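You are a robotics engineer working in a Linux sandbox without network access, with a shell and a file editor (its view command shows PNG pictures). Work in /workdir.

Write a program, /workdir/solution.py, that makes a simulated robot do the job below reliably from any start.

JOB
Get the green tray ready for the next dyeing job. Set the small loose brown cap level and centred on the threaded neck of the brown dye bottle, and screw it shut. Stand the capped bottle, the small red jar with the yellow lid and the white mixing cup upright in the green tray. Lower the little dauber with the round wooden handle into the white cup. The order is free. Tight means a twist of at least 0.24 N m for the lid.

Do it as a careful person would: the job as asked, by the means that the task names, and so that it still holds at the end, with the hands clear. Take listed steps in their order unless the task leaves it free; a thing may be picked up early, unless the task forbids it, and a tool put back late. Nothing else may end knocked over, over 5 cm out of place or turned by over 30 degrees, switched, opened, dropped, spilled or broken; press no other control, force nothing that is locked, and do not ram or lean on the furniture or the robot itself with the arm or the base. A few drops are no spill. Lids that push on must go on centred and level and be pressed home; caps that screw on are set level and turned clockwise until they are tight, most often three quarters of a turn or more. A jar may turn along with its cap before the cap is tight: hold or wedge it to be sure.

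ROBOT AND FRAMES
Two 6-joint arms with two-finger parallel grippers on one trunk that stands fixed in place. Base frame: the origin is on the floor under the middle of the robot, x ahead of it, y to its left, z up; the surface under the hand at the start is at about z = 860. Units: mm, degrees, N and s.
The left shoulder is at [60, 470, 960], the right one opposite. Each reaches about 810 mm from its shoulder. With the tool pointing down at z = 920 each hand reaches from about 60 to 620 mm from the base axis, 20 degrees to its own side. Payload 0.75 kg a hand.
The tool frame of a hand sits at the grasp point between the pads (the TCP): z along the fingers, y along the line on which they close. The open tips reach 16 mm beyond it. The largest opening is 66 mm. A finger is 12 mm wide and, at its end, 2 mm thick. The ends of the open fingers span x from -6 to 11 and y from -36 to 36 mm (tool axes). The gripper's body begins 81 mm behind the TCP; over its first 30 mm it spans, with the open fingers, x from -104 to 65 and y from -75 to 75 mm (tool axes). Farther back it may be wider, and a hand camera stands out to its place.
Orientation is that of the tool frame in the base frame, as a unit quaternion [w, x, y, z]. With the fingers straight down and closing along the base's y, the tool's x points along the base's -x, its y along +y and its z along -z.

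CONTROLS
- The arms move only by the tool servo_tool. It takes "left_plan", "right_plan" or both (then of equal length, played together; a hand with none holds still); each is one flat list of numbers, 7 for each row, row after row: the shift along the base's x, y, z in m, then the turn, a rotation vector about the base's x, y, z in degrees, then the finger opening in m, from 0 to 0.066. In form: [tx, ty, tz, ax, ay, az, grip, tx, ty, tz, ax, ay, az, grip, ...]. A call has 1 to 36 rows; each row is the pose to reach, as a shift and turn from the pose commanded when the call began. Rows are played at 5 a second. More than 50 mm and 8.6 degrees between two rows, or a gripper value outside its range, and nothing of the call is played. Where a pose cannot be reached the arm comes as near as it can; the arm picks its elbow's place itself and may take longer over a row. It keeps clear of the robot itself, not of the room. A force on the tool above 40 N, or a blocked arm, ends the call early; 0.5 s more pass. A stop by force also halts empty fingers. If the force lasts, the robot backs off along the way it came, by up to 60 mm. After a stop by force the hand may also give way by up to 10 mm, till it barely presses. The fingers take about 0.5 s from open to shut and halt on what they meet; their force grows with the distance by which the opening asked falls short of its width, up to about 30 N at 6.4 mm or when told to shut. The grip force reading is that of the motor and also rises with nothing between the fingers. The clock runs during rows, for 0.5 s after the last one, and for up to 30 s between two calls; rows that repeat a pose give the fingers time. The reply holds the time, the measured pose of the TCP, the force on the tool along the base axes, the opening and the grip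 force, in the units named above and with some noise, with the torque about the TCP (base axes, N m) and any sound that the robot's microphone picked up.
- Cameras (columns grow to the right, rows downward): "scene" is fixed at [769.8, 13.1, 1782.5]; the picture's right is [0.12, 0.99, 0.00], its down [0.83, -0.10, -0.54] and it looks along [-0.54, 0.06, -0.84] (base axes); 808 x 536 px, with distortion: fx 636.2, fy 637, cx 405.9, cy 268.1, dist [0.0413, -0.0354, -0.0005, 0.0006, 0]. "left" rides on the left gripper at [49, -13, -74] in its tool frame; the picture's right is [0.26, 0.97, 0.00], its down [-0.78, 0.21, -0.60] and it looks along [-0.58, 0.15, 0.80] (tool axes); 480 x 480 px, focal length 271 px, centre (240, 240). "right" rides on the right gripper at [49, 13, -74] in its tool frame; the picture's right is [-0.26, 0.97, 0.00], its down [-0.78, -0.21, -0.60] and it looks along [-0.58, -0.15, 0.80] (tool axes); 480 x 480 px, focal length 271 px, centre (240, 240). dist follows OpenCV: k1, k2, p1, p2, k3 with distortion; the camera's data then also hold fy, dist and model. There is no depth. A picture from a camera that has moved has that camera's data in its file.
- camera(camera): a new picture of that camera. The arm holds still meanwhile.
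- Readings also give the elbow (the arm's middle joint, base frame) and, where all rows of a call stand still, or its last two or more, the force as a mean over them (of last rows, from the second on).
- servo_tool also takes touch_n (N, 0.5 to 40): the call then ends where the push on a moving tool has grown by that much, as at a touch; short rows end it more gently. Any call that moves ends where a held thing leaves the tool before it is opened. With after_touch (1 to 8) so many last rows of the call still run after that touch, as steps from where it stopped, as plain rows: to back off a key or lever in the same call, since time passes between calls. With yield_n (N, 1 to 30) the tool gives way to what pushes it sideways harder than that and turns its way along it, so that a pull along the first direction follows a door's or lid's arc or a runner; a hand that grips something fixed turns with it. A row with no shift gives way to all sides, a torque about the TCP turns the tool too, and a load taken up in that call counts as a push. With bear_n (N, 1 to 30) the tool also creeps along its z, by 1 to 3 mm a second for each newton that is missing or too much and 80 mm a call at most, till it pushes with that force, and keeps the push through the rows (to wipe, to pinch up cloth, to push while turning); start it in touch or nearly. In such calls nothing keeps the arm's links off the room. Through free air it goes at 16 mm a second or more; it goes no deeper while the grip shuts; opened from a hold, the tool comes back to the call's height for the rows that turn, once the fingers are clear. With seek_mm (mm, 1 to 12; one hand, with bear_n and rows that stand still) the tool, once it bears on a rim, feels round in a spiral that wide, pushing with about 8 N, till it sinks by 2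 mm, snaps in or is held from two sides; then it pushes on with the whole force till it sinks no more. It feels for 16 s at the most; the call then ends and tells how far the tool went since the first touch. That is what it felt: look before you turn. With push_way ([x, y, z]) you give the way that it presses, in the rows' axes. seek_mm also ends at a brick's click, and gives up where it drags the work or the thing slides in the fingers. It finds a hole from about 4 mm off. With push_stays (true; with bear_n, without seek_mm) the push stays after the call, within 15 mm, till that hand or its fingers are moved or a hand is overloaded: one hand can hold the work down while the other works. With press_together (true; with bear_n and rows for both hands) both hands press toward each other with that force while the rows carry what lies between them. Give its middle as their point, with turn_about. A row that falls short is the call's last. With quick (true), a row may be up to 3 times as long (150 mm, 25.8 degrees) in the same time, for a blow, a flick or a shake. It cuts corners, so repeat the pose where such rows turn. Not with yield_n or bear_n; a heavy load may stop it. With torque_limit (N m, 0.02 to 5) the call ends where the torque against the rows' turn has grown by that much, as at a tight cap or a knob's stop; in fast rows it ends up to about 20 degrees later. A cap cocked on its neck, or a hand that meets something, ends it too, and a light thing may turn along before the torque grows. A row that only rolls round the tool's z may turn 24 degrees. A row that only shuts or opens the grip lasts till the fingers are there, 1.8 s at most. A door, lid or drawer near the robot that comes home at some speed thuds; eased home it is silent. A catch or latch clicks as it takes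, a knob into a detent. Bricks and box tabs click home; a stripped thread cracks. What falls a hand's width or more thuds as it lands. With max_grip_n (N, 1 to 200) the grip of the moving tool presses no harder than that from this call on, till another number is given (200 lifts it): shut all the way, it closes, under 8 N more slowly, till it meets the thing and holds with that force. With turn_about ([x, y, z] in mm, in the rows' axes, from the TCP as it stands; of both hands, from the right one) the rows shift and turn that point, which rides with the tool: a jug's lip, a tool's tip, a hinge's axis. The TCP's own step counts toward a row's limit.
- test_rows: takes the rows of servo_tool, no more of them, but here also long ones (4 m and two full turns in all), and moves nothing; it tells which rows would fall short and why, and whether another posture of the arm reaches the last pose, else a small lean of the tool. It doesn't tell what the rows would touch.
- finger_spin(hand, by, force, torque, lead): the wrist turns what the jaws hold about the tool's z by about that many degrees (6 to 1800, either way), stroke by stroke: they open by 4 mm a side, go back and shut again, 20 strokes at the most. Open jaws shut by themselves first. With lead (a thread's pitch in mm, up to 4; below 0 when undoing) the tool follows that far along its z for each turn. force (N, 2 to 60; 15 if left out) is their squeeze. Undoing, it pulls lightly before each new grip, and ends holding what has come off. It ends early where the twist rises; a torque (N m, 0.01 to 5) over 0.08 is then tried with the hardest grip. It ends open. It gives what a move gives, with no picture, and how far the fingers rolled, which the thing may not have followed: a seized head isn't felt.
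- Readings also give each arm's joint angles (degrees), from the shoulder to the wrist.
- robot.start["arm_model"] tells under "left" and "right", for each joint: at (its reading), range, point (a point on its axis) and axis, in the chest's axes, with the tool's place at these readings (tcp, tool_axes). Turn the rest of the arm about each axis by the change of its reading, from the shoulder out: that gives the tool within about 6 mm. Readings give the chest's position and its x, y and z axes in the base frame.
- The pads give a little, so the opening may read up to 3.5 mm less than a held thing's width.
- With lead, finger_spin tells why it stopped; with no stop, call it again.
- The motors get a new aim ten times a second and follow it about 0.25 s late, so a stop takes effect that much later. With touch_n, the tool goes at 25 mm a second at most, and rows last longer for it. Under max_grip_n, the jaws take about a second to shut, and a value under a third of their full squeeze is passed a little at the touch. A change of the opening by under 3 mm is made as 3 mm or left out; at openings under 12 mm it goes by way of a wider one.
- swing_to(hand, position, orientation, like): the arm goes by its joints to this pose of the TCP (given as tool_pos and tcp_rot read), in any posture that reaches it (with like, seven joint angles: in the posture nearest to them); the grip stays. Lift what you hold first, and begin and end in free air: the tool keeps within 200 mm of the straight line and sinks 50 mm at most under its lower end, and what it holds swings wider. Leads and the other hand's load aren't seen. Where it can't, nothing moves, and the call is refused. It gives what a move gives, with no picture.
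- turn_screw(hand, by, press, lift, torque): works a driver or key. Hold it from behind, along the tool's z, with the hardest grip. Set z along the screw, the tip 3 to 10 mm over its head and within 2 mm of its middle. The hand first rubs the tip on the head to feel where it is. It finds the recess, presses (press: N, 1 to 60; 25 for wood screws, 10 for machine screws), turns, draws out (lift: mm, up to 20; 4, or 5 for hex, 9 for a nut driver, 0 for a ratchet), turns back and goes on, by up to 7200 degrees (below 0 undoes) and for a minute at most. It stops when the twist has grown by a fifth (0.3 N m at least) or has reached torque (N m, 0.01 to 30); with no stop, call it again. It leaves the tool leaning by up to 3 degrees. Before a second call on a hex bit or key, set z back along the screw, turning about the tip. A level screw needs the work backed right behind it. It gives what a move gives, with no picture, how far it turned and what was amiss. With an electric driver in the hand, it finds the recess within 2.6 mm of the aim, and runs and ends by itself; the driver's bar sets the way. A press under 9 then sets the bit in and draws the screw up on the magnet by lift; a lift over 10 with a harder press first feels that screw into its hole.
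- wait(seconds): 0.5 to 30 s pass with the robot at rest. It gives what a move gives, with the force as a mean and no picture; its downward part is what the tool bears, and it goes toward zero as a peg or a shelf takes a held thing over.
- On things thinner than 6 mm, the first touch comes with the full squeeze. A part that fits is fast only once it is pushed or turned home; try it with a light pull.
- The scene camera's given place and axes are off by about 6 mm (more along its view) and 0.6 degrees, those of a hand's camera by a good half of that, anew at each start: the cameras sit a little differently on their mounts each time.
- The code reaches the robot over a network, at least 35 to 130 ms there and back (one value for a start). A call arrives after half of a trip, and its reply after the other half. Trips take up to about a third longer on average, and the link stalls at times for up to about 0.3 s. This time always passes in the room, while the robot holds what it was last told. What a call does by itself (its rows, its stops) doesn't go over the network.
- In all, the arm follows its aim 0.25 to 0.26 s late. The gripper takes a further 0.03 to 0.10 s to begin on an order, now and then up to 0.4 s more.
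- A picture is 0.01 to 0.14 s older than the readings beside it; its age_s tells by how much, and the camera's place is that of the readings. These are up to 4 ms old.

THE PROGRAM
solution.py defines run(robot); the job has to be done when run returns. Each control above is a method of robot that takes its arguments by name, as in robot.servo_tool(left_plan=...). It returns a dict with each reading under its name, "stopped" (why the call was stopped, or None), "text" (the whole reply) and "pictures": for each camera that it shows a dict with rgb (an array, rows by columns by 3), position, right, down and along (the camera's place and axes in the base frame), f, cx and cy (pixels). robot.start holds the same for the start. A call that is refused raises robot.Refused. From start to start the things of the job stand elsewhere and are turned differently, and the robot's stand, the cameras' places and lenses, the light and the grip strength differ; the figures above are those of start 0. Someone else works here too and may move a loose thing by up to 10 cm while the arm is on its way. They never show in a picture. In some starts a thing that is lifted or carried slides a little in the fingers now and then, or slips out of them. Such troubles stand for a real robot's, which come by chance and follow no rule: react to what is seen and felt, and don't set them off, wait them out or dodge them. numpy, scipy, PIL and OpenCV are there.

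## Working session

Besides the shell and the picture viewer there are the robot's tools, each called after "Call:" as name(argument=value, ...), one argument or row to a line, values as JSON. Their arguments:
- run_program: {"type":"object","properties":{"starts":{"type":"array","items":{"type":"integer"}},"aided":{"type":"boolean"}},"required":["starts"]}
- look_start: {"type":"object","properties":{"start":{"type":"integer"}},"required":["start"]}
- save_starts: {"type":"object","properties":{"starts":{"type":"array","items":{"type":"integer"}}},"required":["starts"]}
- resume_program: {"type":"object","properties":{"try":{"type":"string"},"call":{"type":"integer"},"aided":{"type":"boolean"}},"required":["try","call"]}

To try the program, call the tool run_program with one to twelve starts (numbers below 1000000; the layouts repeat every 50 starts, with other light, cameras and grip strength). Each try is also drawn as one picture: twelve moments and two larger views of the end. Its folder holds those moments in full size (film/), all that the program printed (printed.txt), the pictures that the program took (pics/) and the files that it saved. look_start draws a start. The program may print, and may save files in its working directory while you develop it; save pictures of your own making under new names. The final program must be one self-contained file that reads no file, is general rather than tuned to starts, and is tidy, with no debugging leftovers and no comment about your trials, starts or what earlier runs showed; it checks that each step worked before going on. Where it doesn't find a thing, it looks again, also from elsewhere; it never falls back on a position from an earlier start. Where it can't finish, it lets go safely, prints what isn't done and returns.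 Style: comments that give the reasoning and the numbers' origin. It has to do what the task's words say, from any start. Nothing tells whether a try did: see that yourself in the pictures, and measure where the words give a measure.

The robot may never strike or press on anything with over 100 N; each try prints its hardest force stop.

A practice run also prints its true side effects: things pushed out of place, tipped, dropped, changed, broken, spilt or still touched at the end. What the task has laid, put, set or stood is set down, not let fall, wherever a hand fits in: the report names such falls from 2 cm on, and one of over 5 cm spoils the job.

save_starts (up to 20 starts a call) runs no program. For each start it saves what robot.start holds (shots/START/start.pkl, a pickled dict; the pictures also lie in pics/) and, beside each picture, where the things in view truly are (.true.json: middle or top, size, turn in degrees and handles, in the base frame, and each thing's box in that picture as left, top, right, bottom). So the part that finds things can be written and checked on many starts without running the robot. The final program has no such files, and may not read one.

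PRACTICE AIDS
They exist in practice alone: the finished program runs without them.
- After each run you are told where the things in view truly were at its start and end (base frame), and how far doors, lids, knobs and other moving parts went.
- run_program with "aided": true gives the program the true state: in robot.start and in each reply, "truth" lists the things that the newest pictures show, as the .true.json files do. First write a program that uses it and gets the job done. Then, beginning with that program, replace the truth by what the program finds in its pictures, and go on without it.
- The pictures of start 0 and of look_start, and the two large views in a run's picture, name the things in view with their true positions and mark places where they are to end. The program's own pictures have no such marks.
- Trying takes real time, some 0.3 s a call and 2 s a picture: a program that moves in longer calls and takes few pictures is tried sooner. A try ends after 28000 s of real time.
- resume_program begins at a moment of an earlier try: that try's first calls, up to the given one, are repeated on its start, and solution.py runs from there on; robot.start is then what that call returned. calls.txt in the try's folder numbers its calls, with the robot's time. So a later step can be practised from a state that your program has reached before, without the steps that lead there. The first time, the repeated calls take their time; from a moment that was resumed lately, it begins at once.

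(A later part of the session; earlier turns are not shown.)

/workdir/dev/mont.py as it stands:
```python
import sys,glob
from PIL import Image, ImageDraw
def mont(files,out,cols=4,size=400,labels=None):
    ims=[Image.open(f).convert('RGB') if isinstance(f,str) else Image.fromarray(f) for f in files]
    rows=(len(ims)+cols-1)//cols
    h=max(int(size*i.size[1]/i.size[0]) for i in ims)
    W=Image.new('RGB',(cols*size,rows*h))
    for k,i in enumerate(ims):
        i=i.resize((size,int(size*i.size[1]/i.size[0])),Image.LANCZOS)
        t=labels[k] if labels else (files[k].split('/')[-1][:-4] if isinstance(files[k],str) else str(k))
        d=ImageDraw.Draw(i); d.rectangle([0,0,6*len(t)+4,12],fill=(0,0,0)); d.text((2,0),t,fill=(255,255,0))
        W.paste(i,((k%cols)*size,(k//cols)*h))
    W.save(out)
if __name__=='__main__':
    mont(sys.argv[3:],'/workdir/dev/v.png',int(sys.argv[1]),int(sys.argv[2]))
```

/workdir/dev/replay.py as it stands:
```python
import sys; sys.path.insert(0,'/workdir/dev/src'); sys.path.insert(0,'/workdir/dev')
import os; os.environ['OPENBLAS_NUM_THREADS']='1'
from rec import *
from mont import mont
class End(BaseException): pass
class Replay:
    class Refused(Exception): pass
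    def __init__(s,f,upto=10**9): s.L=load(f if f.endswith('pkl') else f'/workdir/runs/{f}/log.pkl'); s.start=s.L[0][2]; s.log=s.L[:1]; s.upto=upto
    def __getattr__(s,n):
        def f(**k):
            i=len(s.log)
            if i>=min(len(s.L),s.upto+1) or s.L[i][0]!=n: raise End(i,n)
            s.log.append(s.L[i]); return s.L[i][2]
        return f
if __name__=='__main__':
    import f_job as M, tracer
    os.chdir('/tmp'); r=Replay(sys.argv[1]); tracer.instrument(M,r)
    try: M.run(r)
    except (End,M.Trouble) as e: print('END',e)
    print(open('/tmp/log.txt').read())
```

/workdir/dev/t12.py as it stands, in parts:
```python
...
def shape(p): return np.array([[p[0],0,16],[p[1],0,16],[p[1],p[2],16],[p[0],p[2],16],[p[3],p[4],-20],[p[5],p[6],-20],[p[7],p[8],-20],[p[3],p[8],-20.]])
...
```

```bash
cd /workdir && cat dev/src/f_job.py
```

```text
from e_plan import *
from contextlib import suppress
# ------------------------------------------------------------------ the job

ABOVE_ALL = BENCH + 155     # an empty hand travels above the capped bottle (132 mm)


class Job:
    def __init__(self, robot):
        self.robot = robot
        self.arms = [Arm(robot, side) for side in ('left', 'right')]
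        self.world = World(self.arms)
        self.planner = Planner(self.world)
        # Each camera's last sight of the bench's wood; a typical colour till then.
        self.wood = dict.fromkeys(('left', 'right', 'scene'), np.array([180, 145, 115]))
        self.alarms = []    # things that were missed, and where
        self.searches = 0   # surveys in a row that did not find everything
        self.turned = 0.0   # how far the cap has been screwed on

    # Getting about.

    def above(self, arm, aim):
        for _ in range(2):
            lowest = carry(arm.pose_at(aim), hand(arm.opening))[:, 2].min()
            aim = arm.within_reach(moved(aim, UP * max(0, ABOVE_ALL - lowest)))
        return aim

    def travel(self, arm, aim):
        arm.move(self.above(arm, arm.aim), self.above(arm, aim), aim, step=30)

    def park(self, *arms):
        """Takes hands back to their own side, out of the other's way and the scene camera's view."""
        for arm in arms:
            aim = aim_at([*arm.shoulder[:2] + [240, 0], BENCH + 260])
            if norm(arm.aim[:3] - aim[:3]) > 30:
                self.travel(arm, aim)

    def other(self, arm):
        return self.arms[arm is self.arms[0]]

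    # Looking.

    def shoot(self, arm=None):
        """A picture by this arm's camera, or by the scene camera."""
        name = arm.side if arm else 'scene'
        view = View(self.robot.camera(camera=name)['pictures'][name], arm)
        view.place(np.r_[self.world.state[self.world.slots[name]], np.zeros(6)])
        view.mask_robot(self.arms)
        self.wood[name] = view.take_colours(self.world.front, self.wood[name])
        return view

    def viewpoint(self, arm, target, height, tilt, roll):
        """An aim that has the target in the part of the picture above the fingers, or None."""
        for tilt in range(tilt, 66, 5):
            aim = aim_at([*(target + arm.shoulder)[:2] / 2, BENCH + height], tilt, roll)
            for _ in range(8):
                camera = arm.pose_at(aim) @ arm.camera
                ray = camera[:3, :3] @ [0, -0.35, 1]
                hit = camera[:3, 3] + ray * (BENCH - camera[2, 3]) / min(ray[2], -0.2)
                aim[:2] += 0.5 * (target - hit)[:2]
            if arm.reaches(aim) and aim[0] < 620:   # tall machines stand farther back
                return aim
        return None

    def tour(self, turn):
        """Pictures by all cameras, from other places at each turn.

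        The postures are varied so that the joints' errors can be told apart.
        """
        world, views = self.world, [self.shoot()]
        world.find_tray(views)
        middle = world.place(world.tray) if world.tray.rests else np.array([430, -100, BENCH])
        middle = middle + min(turn, 1) * about_z(137.5 * turn) @ [40, 0, 0]
        for arm in self.arms:
            arm.opening = WIDE
            for back, out, height, tilt, roll in ((60, 250, 320, 0, 0), (60, 0, 320, 0, 0), (0, 0, 270, 0, 80),
                                                  (0, 0, 220, 20, 0), (0, 0, 270, 0, -80)):
                aim = self.viewpoint(arm, middle + [-back, out * np.sign(arm.shoulder[1]), 0], height, tilt, roll)
                if aim is not None:
                    arm.move(aim, step=30)
                    views.append(self.shoot(arm))
            self.park(arm)
        return views

    def calibrate(self, views):
        """Fits the errors of arms and cameras to the tray and to each hand's own fingers."""
        world = self.world
        world.find_tray(views)
        # Before calibration the tray may appear 60 mm off in a hand's picture.
        sightings = [sighting for view in views if world.tray.rests
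                     and (sighting := world.sight_tray(view, 60)).score > 0.15]
        if not set(self.arms) <= {sighting.view.arm for sighting in sightings}:
            raise Trouble('the tray is not seen by both hands')
        world.fit(sightings, (12, 6, 3), final=False)
        sightings = [Sighting(sighting.view, world.tray) for sighting in sightings]
        sightings += [Sighting(view, world.fingers[view.name]) for view in views if view.arm]
        world.fit(sightings, (10, 6, 3, 2), final=False)
        for view in views:
            view.mask_robot(self.arms)
        for arm in self.arms:
            if max(world.sight_tray(view, 1).score for view in views if view.arm is arm) < 0.6:
                raise Trouble(f"the {arm.side} hand's pictures do not fit the tray")
        return sightings

    def survey(self, turn):
        """Finds everything afresh."""
        world = self.world
        self.park(*self.arms)
        world.forget()
        views = self.tour(turn)
        sightings = self.calibrate(views)
        world.map_clutter(views)    # for now only to learn where the bench begins
        for thing in world.loose:
            world.find(views, thing)
        sightings += [sighting for view, thing in product(views, world.resting())
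                      if (sighting := world.sight(view, thing)).score > SURE]
        world.fit(sightings)
        world.map_clutter(views)
        # What three surveys in a row do not show may be hidden or gone: the rest is done meanwhile.
        self.searches = self.searches + 1 if world.missing() else 0
        if 0 < self.searches < 3:
            raise Trouble(f'the {world.missing()[0].name} is not found')

    def expect(self, thing, score):
        """Raises the alarm if a thing scores too little where it should be.

        If a survey has since found it at that very place, the picture was to
        blame, and the bar is lowered.
        """
        place = self.world.foot(thing)
        false = sum(other is thing and norm(place - there) < 10 for other, there in self.alarms)
        if score < 0.22 - 0.12 * false:
            self.alarms.append((thing, place))
            raise Trouble(f'the {thing.name} is not seen where it should be')

    def look(self, arm, thing, measure=True):
        """Makes sure that a thing stands where it is thought to, and measures its place anew."""
        view = self.look_at_load(arm) if arm.hold else self.shoot(arm)
        sighting = self.world.sight(view, thing, half=7 if measure else 4)
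        self.expect(thing, sighting.score)
        if measure and sighting.score > 0.15:
            self.shift(thing, self.world.foot(thing))
            self.world.fit([sighting])
        return view

    def look_at_load(self, arm):
        self.feel_load(arm)
        view = self.shoot(arm)
        self.world.find_load(view, arm.hold)
        return view

    def feel_load(self, arm):
        if not arm.holds():
            raise Trouble(f'the fingers are {arm.width:.0f} mm apart: they do not hold the {arm.hold.thing.name}')

    def check(self, view):
        """Makes sure, by a hand's picture and the scene camera, that nothing has been moved."""
        world, views = self.world, [view, self.shoot()]
        held = [arm.hold.thing for arm in self.arms if arm.hold]
        for thing in [thing for thing in world.resting() if thing not in held]:
            sightings = [world.sight(view, thing) for view in views]
            if any(sighting.share > 0.9 for sighting in sightings):
                self.expect(thing, max(sighting.score for sighting in sightings))
        here = max((world.sight_tray(view, 6) for view in views), key=lambda sighting: sighting.share)
        if here.share > 0.5:
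            # Slid along itself the tray still fits in part, but clearly better elsewhere.
            self.expect(world.tray, here.score * (here.score > 0.8 * world.sight_tray(here.view, 60).score))

    def shift(self, thing, foot):
        """Notes a thing's new place, and that of what rides in or on it."""
        change = foot - self.world.foot(thing)
        for each in self.planner.with_partner(thing):
            self.world.put(each, moved(self.world.place(each), change))

    # Taking and setting down.

    def take(self, hold, roll):
        """Closes in on a thing in two steps, looking at each, since it may be moved meanwhile."""
        arm, thing, world = hold.arm, hold.thing, self.world
        arm.opening = hold.grasp.opening
        self.travel(arm, hold.approach(world.place(thing), roll)[0])
        self.check(self.look(arm, thing))
        arm.settle(hold.approach(world.place(thing), roll)[1], aside=2.5, height=4)
        self.look(arm, thing, measure=False)
        arm.settle(hold.aim(world.place(thing), roll))
        arm.grip(0)
        arm.hold = hold
        self.feel_load(arm)

    def back_off(self, arm):
        arm.move(*[arm.short_of(arm.aim, share) for share in (0.5, 1)], step=15)

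    def let_go(self, arm):
        hold, arm.hold = arm.hold, None
        arm.grip(hold.grasp.opening)
        self.back_off(arm)

    def lift(self, hold):
        """Notes that the thing, with what rides on it, has left its place; returns the riders' offsets."""
        world = self.world
        load = {each: world.foot(each) - world.foot(hold.thing) for each in self.planner.with_partner(hold.thing)}
        hold.trail = [hold.arm.aim]
        world.placed -= {hold.thing}
        for each in load:
            each.rests = False
        world.pick_up(hold)
        return load

    def carry_to(self, hold, foot, roll):
        """One leg of a carry. If the thing has slid down, the hand first rises to make up for it."""
        arm, aim = hold.arm, hold.arm.within_reach(hold.aim(foot, roll))
        if arm.aim[2] < aim[2] - 6:
            arm.move(arm.within_reach(at_level(arm.aim, aim[2])), step=12)
        arm.move(aim, step=20)
        hold.trail.append(aim)

    def set_down(self, hold, place, roll):
        """Lowers the load by feel and returns where its foot is."""
        arm, aim = hold.arm, hold.aim(place, roll)
        if arm.aim[2] > aim[2] + 24:
            arm.settle(arm.within_reach(at_level(aim, arm.aim[2])), aside=2.5, height=5)
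            arm.move(moved(aim, 12 * UP), step=12)
        arm.lower(moved(aim, -12 * UP))
        return np.r_[carry(arm.pose, hold.foot)[:2], place[2]]

    def bring(self, move):
        hold, arm = move.hold, move.hold.arm
        self.park(self.other(arm))
        self.take(hold, move.rolls[0])
        load = self.lift(hold)
        # In short legs: each makes up for the arm's changing sag and for any slide in the
        # fingers, so that a load hanging low can't shove anything as far as 50 mm.
        aims = move.path[:1] + between(move.path, 48)
        for foot, roll in [(carry(arm.pose_at(aim), hold.foot), aim[4]) for aim in aims]:
            self.carry_to(hold, foot, roll)
            view = self.look_at_load(arm)
        self.check(view)
        foot = self.set_down(hold, move.place, move.rolls[1])
        for each, offset in load.items():
            self.world.put(each, foot + offset)
        self.world.placed |= {hold.thing}
        self.let_go(arm)
        self.look(arm, hold.thing)

    def turn_over(self, move):
        """Takes a fallen thing, turns it in the air and sets it down by feel."""
        hold, arm = move.hold, move.hold.arm
        self.park(self.other(arm))
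        self.take(hold, move.rolls[0])
        self.lift(hold)
        for aim in move.path:
            arm.move(aim, step=15)
            hold.trail.append(aim)
        self.feel_load(arm)
        arm.lower(moved(hold.aim(move.place, move.rolls[1]), -12 * UP))
        self.let_go(arm)

    def recover(self):
        """After trouble: takes any load back the way it came, sets it down, and frees both hands."""
        # The upper hand leaves first: the lower one could not rise past it.
        for arm in sorted(self.arms, key=lambda arm: -arm.aim[2]):
            hold = arm.hold
            if hold and arm.holds() and not hold.thing.rests:
                arm.move(*[arm.within_reach(at_level(aim, max(aim[2], arm.aim[2]))) for aim in hold.trail[::-1]],
                         step=15)
                arm.lower(moved(hold.trail[0], -12 * UP))
            if hold:
                self.let_go(arm)
            elif arm.aim[2] < ABOVE_ALL - 30:
                self.back_off(arm)
            self.park(arm)

    # The cap.

    def seat(self, plan):
        """Sets the cap on the neck and lets go, so that it drops level before it is turned."""
        world, hold, arm = self.world, plan.turner, plan.turner.arm
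        self.park(self.other(arm))
        self.take(hold, plan.roll)
        start = world.place(world.cap)
        self.lift(hold)
        self.carry_to(hold, start + UP * (NECK_TOP + 35), plan.roll)
        self.carry_to(hold, world.place(world.bottle) + UP * (NECK_TOP + 50), 0)
        view = self.look(arm, world.bottle)
        mouth = self.find_neck(view, world.place(world.bottle))
        # The cap has about 1 mm of play. Later tries feel round the measured place by as much.
        for turn in range(10):
            arm.move(hold.aim(mouth + UP * 7, 0), step=12)
            mouth = self.find_neck(self.look_at_load(arm), world.place(world.neck))
            aim = hold.aim(mouth + (turn > 1) * about_z(137.5 * turn) @ [0.2 * turn, 0, 0], 0)
            arm.settle(moved(aim, 3 * UP), aside=0.6, height=1.5)
            arm.lower(moved(aim, -14 * UP), step=3)
            if arm.aim[2] < aim[2] - 6:     # it meets the thread 9 mm down
                self.turned = 0.0
                world.put(world.cap, np.r_[carry(arm.pose, hold.foot)[:2], world.seat(world.cap)[2]])
                self.let_go(arm)
                self.look(arm, world.cap)
                return
        raise Trouble('the cap does not go onto the neck')

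    def find_neck(self, view, foot):
        """Measures the neck's collar in a picture that shows the cap too, so most errors cancel."""
        world = self.world
        world.assume(world.neck, np.r_[world.on_floor(foot), 0, 0, 0], [3, 3, 1.5, 0, 0, 0])
        world.fit([Sighting(view, world.neck)], (4, 3, 2, 1.5))
        return world.place(world.neck) + UP * NECK_TOP

    def screw(self, plan):
        """One hand holds the bottle from the side while the other turns the cap from above."""
        world, turner, steadier = self.world, plan.turner.arm, plan.steadier.arm
        # At this roll the turning hand's camera, its lowest part, is farthest from the other hand.
        place = world.place(world.bottle)
        middle = wrapped(turner.heading(place) - steadier.heading(place) + 180)
        self.park(turner)
        self.take(plan.steadier, 0)
        self.shift(world.bottle, place)     # the level view judges the distance poorly
        self.take(plan.turner, middle - 90)
        self.tighten(turner)
        self.let_go(turner)
        self.look(turner, world.cap)
        world.put(world.bottle, world.on_floor(world.place(world.cap)))
        self.park(turner)
        self.let_go(steadier)

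    def tighten(self, arm):
        """Half turns, till the twist has grown by 0.35 N m: that leaves a margin over the 0.24 asked."""
        for _ in range(5):
            stroke = arm.twist(180, PITCH, torque_limit=0.35)
            self.turned += stroke
            if arm.stopped:
                self.world.tight = 'torque' in arm.stopped and self.turned > 180
                if self.world.tight:
                    return
                self.turned += arm.twist(-stroke, PITCH)    # undone, it can drop level again
                raise Trouble('the cap jams')
            arm.grip(40)
            arm.twist(-stroke)
            arm.grip(0)
            self.feel_load(arm)
        raise Trouble('the cap does not get tight')

    # The whole of it.

    def work(self):
        for _ in range(16):
            if not self.world.undone():
                return
            step = self.planner.next_step()
            if isinstance(step, Move) and step.hold.thing in self.world.fallen():
                self.turn_over(step)
                return      # only a survey can tell how it has come to rest
            if isinstance(step, Move):
                self.bring(step)
            elif self.world.seated(self.world.cap):
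                self.screw(step)
            else:
                self.seat(step)

    def give_up(self):
        try:
            self.recover()
        except Trouble as trouble:
            print(f'Letting go where the hands are: {trouble}.')
            for arm in self.arms:
                with suppress(Trouble):
                    self.release(arm)
        print('Not done:', ', '.join(thing.name for thing in self.world.undone()) or 'the last check')

    def release(self, arm):
        """The last resort: lowers any load straight down till it stands, and opens."""
        if arm.hold:
            arm.lower(arm.hold.aim(self.world.on_floor(carry(arm.pose, arm.hold.foot)), arm.aim[4]))
            self.let_go(arm)


def run(robot):
    """Surveys and works in turns. The job is done only when a fresh survey shows it so."""
    job = Job(robot)
    for turn in range(14):
        try:
            job.recover()
            job.survey(turn)
            if not job.world.undone():
                print('Done: bottle shut tight; bottle, jar and cup in the tray; dauber in the cup.')
                return
            job.work()
        except (Trouble, ValueError, cv2.error) as trouble:     # the last two: pictures that make no sense
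            print(f'Looking again: {trouble}.')
    job.give_up()
```

```bash
cd /workdir && cat dev/src/e_plan.py
```

```text
from d_world import *
from itertools import chain, islice
# ----------------------------------------------------------------- planning

# How each thing is taken: the TCP's height over its foot, its distance from the
# axis and how far it stops short of it, the opening to come with, the width read
# in the grip, and the angles between tool and axis that will do. The cup is wider
# than the hand opens, so its wall is pinched. The cap is taken high, so that the
# finger tips end above its rim. The dauber is taken as deep as the fingers will
# later fit into the cup, which is less when they are tilted.
Grasp = namedtuple('Grasp', 'height aside short opening width tilts')
GRASPS = {
    'cap': [Grasp(19, 0, 0, 46, 28.5, range(0, 31, 6))],
    'dauber': [Grasp(min(54 + tilt / 2, 63), 0, 0, 27, 20, [tilt]) for tilt in range(0, 37, 6)],
    'cup': [Grasp(62, 33, 0, 22, 3.5, range(0, 49, 6))],
    'jar': [Grasp(33, 0, 0, WIDE, 49.5, range(0, 61, 6))],
    'bottle': [Grasp(70, 0, 0, WIDE, 48, range(0, 61, 6))],
}
# A fallen thing is taken across its axis; the cup also by its narrow end, to turn it round.
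FALLEN_GRASPS = {
    'cap': [Grasp(11, 0, 11, 38, 28.5, range(45, 136, 15))],
    'dauber': [Grasp(48, 0, 8, 30, 20, range(60, 133, 6))],
    'cup': [Grasp(62, 33, 0, 22, 3.5, [42, 48]), Grasp(14, 0, 0, WIDE, 56, range(72, 121, 12))],
    'jar': [Grasp(33, 0, 0, WIDE, 49.5, range(48, 133, 6))],
    'bottle': [Grasp(70, 0, 0, WIDE, 48, range(48, 133, 6))],
}
STEADY_TILT = 78    # the hand that steadies the bottle lies this flat, under the other one

EASY = 15           # a move that costs more is cramped, stretched or steep

# Taking a thing to a place: the rolls at both ends and the aims in between.
Move = namedtuple('Move', 'cost hold place rolls path')
Capping = namedtuple('Capping', 'turner roll steadier')


class Hold:
    """One way for one arm to hold a thing."""

    def __init__(self, arm, thing, tilt, side=1, grasp=None):
        self.arm, self.thing, self.tilt = arm, thing, tilt
        self.grasp = grasp = grasp or GRASPS[thing.name][0]
        upright = about_y(tilt - 180)
        self.mount = frame(upright @ [0, side * grasp.aside, -grasp.height] + grasp.short * UP, upright)
        self.foot = self.mount[:3, 3]   # in the tool's frame; measured anew while it is carried
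        self.score = np.inf             # how well its edges fitted then
        self.trail = []                 # the aims by which it came

    def corners(self):
        """The thing's corners in the tool's frame."""
        return self.thing.corners @ self.mount[:3, :3].T + self.foot

    def rolls(self, place):
        """A tilted hand can't roll: its fingers would close askew. Round a lying thing it can, a little."""
        if lies(place):
            return range(-24, 25, 12)
        return range(-90, 91, 15) if self.tilt == 0 else [0]

    def aim(self, place, roll):
        """The aim that has the thing at this place."""
        if lies(place):
            spin = about_z(roll + angle(-place[3], place[4]) + 180 * (self.tilt < 0))   # at roll 0 it is on top
            return self.arm.aim_of(nudge(place) @ frame(np.zeros(3), spin) @ inv(self.mount))
        aim = aim_at(place, self.tilt, roll)
        for _ in range(3):  # the heading moves with the aim
            aim[:3] += place - carry(self.arm.pose_at(aim), self.foot)
        return aim

    def approach(self, place, roll):
        """Three aims: where the camera sees the thing best, the tips just short of it, the grasp."""
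        aim = self.aim(place, roll)
        return [self.arm.short_of(aim, share) for share in (1, 0.5)] + [aim]


def crowding(gap):
    """The cost of passing this close to something: the hand is placed to about 3 mm."""
    return np.inf if gap < 3 else max(0, (20 - gap) / 6) ** 2


def strain(arm, aim):
    """The cost of a posture: a stretched arm has more friction, a straight wrist is singular."""
    joints, _, far = arm.solve(aim)
    return max(0, (far - 510) / 20) ** 2 if arm.reaches(aim) and abs(joints[4]) > arm.STRAIGHT else np.inf


class Planner:
    def __init__(self, world):
        self.world = world

    def with_partner(self, thing):
        """The thing and what goes in or on it, or what it goes in or on."""
        world = self.world
        return [thing] + [other for other in world.loose if world.host(other) is thing and world.seated(other)]

    def stance(self, hold, place, skip):
        """The cost of the hand's best roll at a place, and that roll."""
        arm, points, options = hold.arm, hand(hold.grasp.opening), []
        for roll in sorted(hold.rolls(place), key=abs):
            aim = hold.aim(place, roll)
            cost = strain(arm, aim) + abs(roll) / 60
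            if carry(arm.pose_at(aim), points)[:, 2].min() < BENCH:
                cost = np.inf
            if cost < min(options, default=[np.inf])[0]:
                gap = min(self.world.clearance(carry(arm.pose_at(aim), points), skip)
                          for aim in hold.approach(place, roll))
                # A lying thing often rests against something; a finger that wedges in rolls it aside.
                cost += crowding(gap + 6 * lies(place))
            options.append((cost, roll))
        return min(options)

    def path(self, hold, start, end, skip):
        """The lowest way to carry the thing clear of everything, straight or by one bend.

        An upright thing stays so only while the wrist keeps bent to one side.
        A fallen one first loses its roll and sway, and is then tilted up.
        """
        def feasible(aim):
            joints = arm.solve(aim)[0]
            return arm.reaches(aim) and (abs(joints[3]) < 75 if turning else joints[4] > arm.STRAIGHT)

        def clear(aim):
            placed = carry(arm.pose_at(aim), points)
            return feasible(aim) and placed[:, 2].min() > BENCH + 10 and self.world.clearance(placed, skip) > 16
        arm, turning = hold.arm, start[3] != end[3]
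        points = np.vstack([hand(hold.grasp.width), hold.corners()[::3]])
        across = np.cross(UP, (end - start)[:3]) / max(norm((end - start)[:2]), 1)
        for lift in (12, 27, 42, 48, 60, 78, 90, 99, 114, 132, 156):
            ends = [at_level(aim, max(start[2], end[2]) + lift) for aim in (start, end)]
            if not all(map(feasible, [start, end, *ends])):
                return None
            middle = (ends[0] + ends[1]) / 2
            if turning and end[3] == hold.tilt:
                middle = aim_at(middle[:3], min(middle[3], 20))
            for bend in (0, 50, -50, 100, -100, 150, -150):
                path = [ends[0], moved(middle, bend * across), ends[1]]
                if path[1][0] > self.world.front + 45 and all(map(clear, path[:1] + between(path, 15))):
                    return path
        return None

    def grips(self, thing, place):
        """All ways to take a thing at a place: the cost, the hold and the roll."""
        grasps = (FALLEN_GRASPS if lies(place) else GRASPS)[thing.name]
        # With a negative tilt the hand is the other way round: its camera is at the thing's top end.
        holds = [Hold(arm, thing, tilt * way, side, grasp)
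                 for arm, grasp, way in product(self.world.arms, grasps, (1, -1) if lies(place) else [1])
                 for tilt, side in product(grasp.tilts, (1, -1) if grasp.aside else [1])]
        stances = [self.stance(hold, place, self.with_partner(thing)) for hold in holds]
        return [(cost, hold, roll) for hold, (cost, roll) in zip(holds, stances) if cost < np.inf]

    def move(self, thing, place, start=None, grips=None):
        """The best way for one hand to take a thing to a place, or None."""
        world, skip, options = self.world, self.with_partner(thing), []
        start = world.place(thing) if start is None else start
        entered = [world.host(thing)] if world.seated(thing, place) else []
        for taking, hold, roll in self.grips(thing, start) if grips is None else grips:
            leaving, last = self.stance(hold, place, skip + entered)
            # Best is a tool that points down: along an upright thing, across a lying one.
            slant = abs(abs(hold.tilt) - norm(place[3:])) / 12
            options.append(Move(taking + leaving + slant, hold, place, (roll, last), None))
        for option in sorted(options, key=lambda option: option.cost):
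            if option.cost < np.inf:
                ends = list(map(option.hold.aim, (start, place), option.rolls))
                if path := self.path(option.hold, *ends, skip):
                    return option._replace(cost=option.cost + (path[0] - ends[0])[2] / 20, path=path)
        return None

    def spots(self, thing):
        """Bare places between the arms with room around them for a hand."""
        places = at_height(grid(np.arange(self.world.front + 65, 560, 20), np.arange(-300, 301, 20)), BENCH)
        ring = lathe((thing.bulk[0][0], 0))[::4]
        return [place for place in places if not self.world.over_tray(place)
                and self.world.clearance(ring + place, self.with_partner(thing)) > 35]

    def routes(self, thing, places):
        """First moves towards these places, best first; by way of a spot that both hands reach if need be."""
        start = self.world.place(thing)
        grips = self.grips(thing, start)
        moves = sorted((move.cost + 2 * rank, rank, move) for rank, place in enumerate(places)
                       if (move := self.move(thing, place, grips=grips)))
        if moves or not places:
            return [move for *_, move in moves]

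        def detour(spot):
            return max(norm((spot - arm.shoulder)[:2]) for arm in self.world.arms) + norm(spot - start) / 4
        for spot in sorted(self.spots(thing), key=detour)[:40]:
            if (move := self.move(thing, spot, grips=grips)) and any(
                    (onward := self.move(thing, place, spot)) and onward.cost < EASY for place in places):
                return [move]
        return []

    def berths(self, thing):
        """Free places in the tray, best first: cup to the right, jar in the middle, bottle to the left."""
        places = [self.world.berths()[k] for k in {'cup': (0, 1, 2), 'jar': (1, 2, 0), 'bottle': (2, 1, 0)}[thing.name]]
        return [place for place in places
                if self.world.clearance(thing.corners + place, self.with_partner(thing)) > 6]

    def standing_up(self, thing, start, spots):
        """Moves that stand a lying thing on one of the spots."""
        grips = [grip for grip in self.grips(thing, start) if abs(grip[1].tilt) < 75]
        return filter(None, (self.move(thing, spot, start, grips) for spot in spots))

    def raising(self, thing):
        """A move that stands a fallen thing up, or lays it where that is easy; else None."""
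        world, start = self.world, self.world.place(thing)
        spots = sorted(self.spots(thing), key=lambda spot: norm(spot - start[:3]))[::3]
        if moves := list(islice(self.standing_up(thing, start, spots), 8)):
            return min(moves, key=lambda move: move.cost)
        grips = self.grips(thing, start)
        for spot, yaw in product(spots if grips else [], range(0, 360, 45)):
            place = thing.laid(spot, LEANS[thing.name][0], yaw)
            corners = carry(nudge(place), thing.corners)
            # It is laid well back from the edge, since it may roll.
            if (corners[:, 0].min() > world.front + 70 and world.clearance(corners, self.with_partner(thing)) > 30
                    and (move := self.move(thing, place, grips=grips))
                    and any(onward.cost < EASY for onward in self.standing_up(thing, place, spots[:15]))):
                return move
        return None

    def making_room(self, fallen):
        """A move that takes a neighbour away from a fallen thing, or None."""
        def distance(point):
            return norm((point - middle)[:2])
        world, middle = self.world, self.world.corners(fallen).mean(0)
        for thing in sorted(world.resting(), key=lambda thing: distance(world.foot(thing))):
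            place = world.place(thing)
            if distance(world.foot(thing)) < 150 and not lies(place) and not world.seated(thing):
                grips = self.grips(thing, place)
                for spot in sorted(self.spots(thing), key=lambda spot: norm(spot - place)):
                    if distance(spot) > 190 and (move := self.move(thing, spot, grips=grips)):
                        return move
        return None

    def capping_at(self, turner, station):
        """With the bottle at this station: the cost, and how the two hands would take cap and bottle."""
        world, bottle, cap = self.world, self.world.bottle, self.world.cap
        steadier = Hold(next(arm for arm in world.arms if arm is not turner), bottle, STEADY_TILT)
        cost = self.stance(steadier, station, [bottle, cap])[0]
        was, world.state[bottle.slot[:3]] = world.place(bottle), station
        taking, roll = self.stance(Hold(turner, cap, 0), world.place(cap), [cap])
        world.state[bottle.slot[:3]] = was
        return cost, taking, Capping(Hold(turner, cap, 0), roll, steadier)

    def capping(self):
        """How to cap the bottle, or else the next move that makes it possible, or None.

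        The turning hand points straight down; beyond 470 mm from its shoulder
        it places too coarsely for the neck.
        """
        world, bottle, cap = self.world, self.world.bottle, self.world.cap
        here, options = world.place(bottle), []
        for turner, station in product(world.arms, [here] + self.spots(bottle)):
            far = norm((station - turner.shoulder)[:2])
            if not 280 < far < (480 if station is here else 465):
                continue
            cost, taking, plan = self.capping_at(turner, station)
            # Moving either thing first costs as much as a cramped hand.
            cost += min(taking, 14) + max(0, far - 420) / 30 + (station is not here) * (8 + norm(station - here) / 50)
            options.append((cost, len(options), station, taking, plan))
        for cost, _, station, taking, plan in sorted(options)[:60]:
            if cost == np.inf:
                break
            if station is not here:
                move = next(iter(self.routes(bottle, [station])), None)
            elif taking < 14 or world.seated(cap):
                return plan
            else:
                move = self.handover(plan.turner)
            if move:
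                return move
        return None

    def handover(self, hold):
        """A move that brings the cap to where the turning hand can take it."""
        start = self.world.place(hold.thing)
        for spot in sorted(self.spots(hold.thing), key=lambda spot: norm(spot - start)):
            if self.stance(hold, spot, [hold.thing])[0] < 4 and (move := self.move(hold.thing, spot)):
                return move
        return None

    def options(self):
        """The steps that lead on from here: the easy ones first, and last the tall bottle, which bars the way."""
        world, undone, later = self.world, self.world.undone(), []
        for thing in undone:
            if {thing, world.host(thing)} & {*world.fallen(), *world.missing()}:
                steps = []
            elif thing is world.cap:
                steps = filter(None, [self.capping()])
            elif thing is world.dauber:
                steps = [] if world.cup in undone else self.routes(thing, [world.seat(thing)])
            elif thing is world.bottle:
                yield from sorted(later, key=lambda step: step.cost)
                later, steps = [], [] if world.cap in undone else self.routes(thing, self.berths(thing))
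            else:
                steps = self.routes(thing, self.berths(thing))
            for step in steps:
                if isinstance(step, Move) and step.cost > EASY:
                    later.append(step)
                else:
                    yield step
        yield from sorted(later, key=lambda step: step.cost)

    def clearings(self):
        """Moves that take a vessel out of the tray again, since it may bar the way for another."""
        world = self.world
        for thing in (world.bottle, world.cup, world.jar):
            if thing not in world.undone():
                start = world.place(thing)
                spots, grips = sorted(self.spots(thing), key=lambda spot: norm(spot - start)), self.grips(thing, start)
                yield from islice(filter(None, (self.move(thing, spot, grips=grips) for spot in spots[::7])), 4)

    def imagine(self, step):
        world = self.world
        if isinstance(step, Move):
            change = step.place - world.place(step.hold.thing)
            for each in self.with_partner(step.hold.thing):
                world.state[each.slot[:3]] += change
            world.placed |= {step.hold.thing}
        else:
            world.state[world.cap.slot[:3]], world.tight = world.seat(world.cap), True

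    def search(self, first_steps, budget, depth=12):
        """Steps that finish the job, found depth first within the budget, or None.

        Without looking ahead, one thing would be put where it bars the hand's way for the next.
        """
        world = self.world
        state, tight, placed = world.state.copy(), world.tight, world.placed
        if not world.undone():
            return []
        for step, _ in zip(first_steps, budget) if depth else []:
            self.imagine(step)
            rest = self.search(self.options(), budget, depth - 1)
            world.state, world.tight, world.placed = state.copy(), tight, placed
            if rest is not None:
                return [step] + rest
        return None

    def next_step(self):
        """First whatever has fallen; then the first step of a whole plan, or any step that gets something done."""
        if fallen := self.world.fallen():
            steps = filter(None, chain(map(self.raising, fallen), map(self.making_room, fallen), self.options()))
        else:
            steps = (self.search(self.options(), iter(range(60))) or self.search(self.clearings(), iter(range(60)))
                     or self.options())
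        for step in steps:
            return step
        raise Trouble('no hand has room to go on')
```

```bash
cd /workdir && sed -n 205,275p runs/031_start12/calls.txt | cut -c1-170; cat dev/at.py
```

```text
205 431.4 s servo_tool
206 433.2 s servo_tool
207 435.0 s servo_tool
208 436.8 s servo_tool
209 438.6 s servo_tool
210 440.4 s servo_tool
211 441.5 s servo_tool
212 443.9 s servo_tool
213 444.1 s camera
214 448.1 s servo_tool
215 448.2 s camera
216 448.4 s camera
217 451.2 s servo_tool
218 451.3 s camera
219 453.5 s servo_tool
220 454.8 s servo_tool
221 457.3 s servo_tool
222 458.7 s servo_tool
223 458.8 s camera
224 460.9 s servo_tool
225 461.0 s camera
226 463.2 s servo_tool
227 463.3 s camera
228 465.5 s servo_tool
229 465.6 s camera
230 467.7 s servo_tool
231 467.8 s camera
232 468.2 s camera
233 473.2 s servo_tool
234 475.0 s servo_tool
235 476.8 s servo_tool
236 478.5 s servo_tool
237 479.7 s servo_tool
238 482.5 s servo_tool
239 487.3 s servo_tool
240 487.4 s camera
241 492.3 s servo_tool
242 492.4 s camera
243 495.2 s servo_tool
244 495.3 s camera
245 499.3 s servo_tool
246 499.4 s camera
247 503.4 s servo_tool
248 503.5 s camera
249 510.3 s servo_tool
250 510.4 s camera
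251 515.6 s servo_tool
252 517.6 s servo_tool
253 517.7 s camera
254 520.9 s servo_tool
255 521.0 s camera
256 527.8 s servo_tool
257 527.9 s camera
258 531.9 s servo_tool
259 532.0 s camera
260 536.8 s servo_tool
261 536.9 s camera
262 544.1 s servo_tool
263 579.2 s servo_tool
264 579.3 s camera
265 579.5 s camera
266 582.0 s servo_tool
267 582.1 s camera
268 584.3 s servo_tool
269 585.7 s servo_tool
270 587.1 s servo_tool
271 588.4 s servo_tool
272 590.1 s servo_tool
273 592.1 s servo_tool
274 593.5 s servo_tool
275 593.6 s camera
"""replays a run up to a call and hands out the job: J,r=at(run,call)"""
from replay import *
import f_job as M
np.set_printoptions(precision=1,suppress=True,linewidth=200)
def at(run,call,hook=None):
    r=Replay(run,call); box=[]; old=M.Job.__init__; views=[]; os_=M.Job.shoot
    def init(s,robot): old(s,robot); box.append(s)
    def shoot(s,*a): v=os_(s,*a); v.call=len(r.log)-1; views.append(v); del views[:-14]; return v
    M.Job.__init__=init; M.Job.shoot=shoot
    try: M.run(r)
    except End as e: print('END',e)
    M.Job.__init__=old; M.Job.shoot=os_
    return box[0],r,views
def draw(v,W,things,z=1):
    im=cv2.resize(v.rgb.astype(np.uint8),None,fx=z,fy=z,interpolation=cv2.INTER_CUBIC)
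    for th in things:
        if v.depth(M.carry(W.pose(th,v),th.corners)).min()<15: continue
        for p in v.pixels(v.outline(th.parts,W.pose(th,v))[0]): cv2.circle(im,tuple(int(x) for x in np.round((p+.5)*z-.5)),1 if z>1 else 0,(0,0,255),-1)
    return im
def show(ims,cols=3,size=480):
    ims=[cv2.resize(i,(size*i.shape[1]//i.shape[0],size)) for i in ims]; w=max(i.shape[1] for i in ims)
    ims=[np.pad(i,((0,0),(0,w-i.shape[1]),(0,0))) for i in ims]; ims+=[ims[0]*0]*(-len(ims)%cols)
    cv2.imwrite('/workdir/dev/v.png',np.vstack([np.hstack(ims[k:k+cols]) for k in range(0,len(ims),cols)])[...,::-1])
def survey_views(run,e,L=None):
    """the job and the views of the survey that ended at call e"""
    L=L or load(f'/workdir/runs/{run}/log.pkl'); r=Replay.__new__(Replay); r.start=L[0][2]; J=M.Job(r); views=[]; T={}
    s=max(i for i in range(e) if L[i][0]=='camera' and L[i][1]['camera']=='scene')
    for i in range(1,e+1):
        n,k,x=L[i]
        if n!='camera':
            for a in J.arms: a.note(x)
        elif i>=s:
            r.camera=lambda camera:x; views.append(J.shoot(next((a for a in J.arms if a.side==k['camera']),None))); T.update(truth(x))
    J.park=lambda *a:0; J.tour=lambda t:views
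    return J,views,T
def crop(x,W,things,p,z=3,h=200):
    im=draw(x,W,things,z); c=np.int32(x.pixels(p)*z).clip(h,[im.shape[1]-h,im.shape[0]-h]); return im[c[1]-h:c[1]+h,c[0]-h:c[0]+h]
```

```bash
cd /workdir && cat > /tmp/m.py <<'E'
import cv2,numpy as np,sys
run=sys.argv[1]; names=sys.argv[2:]
ims=[]
for n in names:
    im=cv2.imread(f'/workdir/runs/{run}/pics/{n}.png')
    im=cv2.resize(im,(400*im.shape[1]//im.shape[0],400))
    if im.shape[1]>400:
        o=(im.shape[1]-400)//2; im=im[:,o:o+400].copy()
    cv2.putText(im,n,(5,20),0,0.7,(0,0,255),2); ims.append(im)
ims+=[ims[0]*0]*(-len(ims)%4)
cv2.imwrite('/workdir/dev/v.png',np.vstack([np.hstack(ims[k:k+4]) for k in range(0,len(ims),4)]))
E
cp /tmp/m.py dev/mont.py; python3 dev/mont.py 031_start12 214_left 215_scene 217_left 222_left 224_left 226_left 228_left 230_left 231_scene 241_left 243_left 244_scene; ls runs/031_start12/pics | grep -E '^2[3-6]' | grep png | tr '\n' ' '
```

```text
230_left.png 231_scene.png 241_left.png 243_left.png 244_scene.png 246_left.png 251_left.png 253_left.png 255_left.png 257_left.png 259_left.png 260_scene.png 268_scene.png 
```

View /workdir/dev/v.png

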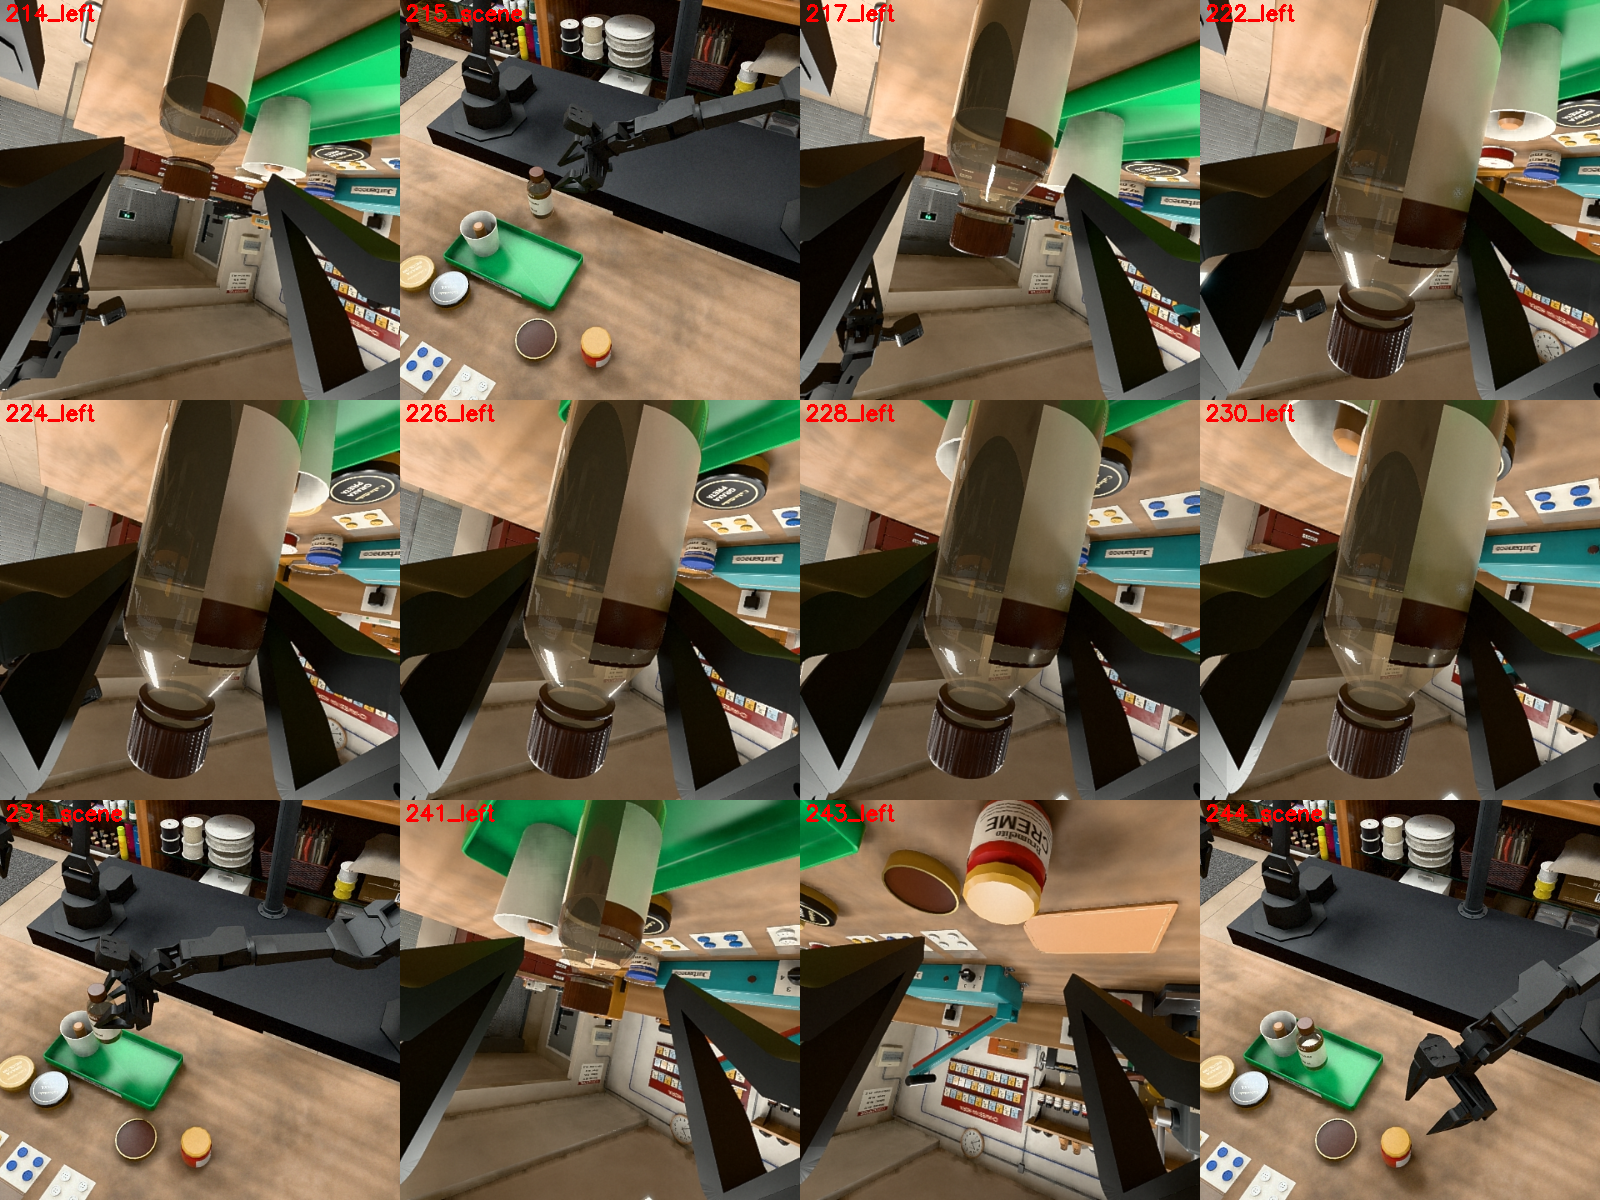

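```bash
cd /workdir && python3 dev/mont.py 031_start12 244_scene 246_left 251_left 253_left 255_left 257_left 259_left 260_scene 268_scene 296_scene 319_scene 330_scene; sed -n 240,272p runs/031_start12/calls.txt | tr '\n' ';'
```

```text
240 487.4 s camera;241 492.3 s servo_tool;242 492.4 s camera;243 495.2 s servo_tool;244 495.3 s camera;245 499.3 s servo_tool;246 499.4 s camera;247 503.4 s servo_tool;248 503.5 s camera;249 510.3 s servo_tool;250 510.4 s camera;251 515.6 s servo_tool;252 517.6 s servo_tool;253 517.7 s camera;254 520.9 s servo_tool;255 521.0 s camera;256 527.8 s servo_tool;257 527.9 s camera;258 531.9 s servo_tool;259 532.0 s camera;260 536.8 s servo_tool;261 536.9 s camera;262 544.1 s servo_tool;263 579.2 s servo_tool;264 579.3 s camera;265 579.5 s camera;266 582.0 s servo_tool;267 582.1 s camera;268 584.3 s servo_tool;269 585.7 s servo_tool;270 587.1 s servo_tool;271 588.4 s servo_tool;272 590.1 s servo_tool;
```

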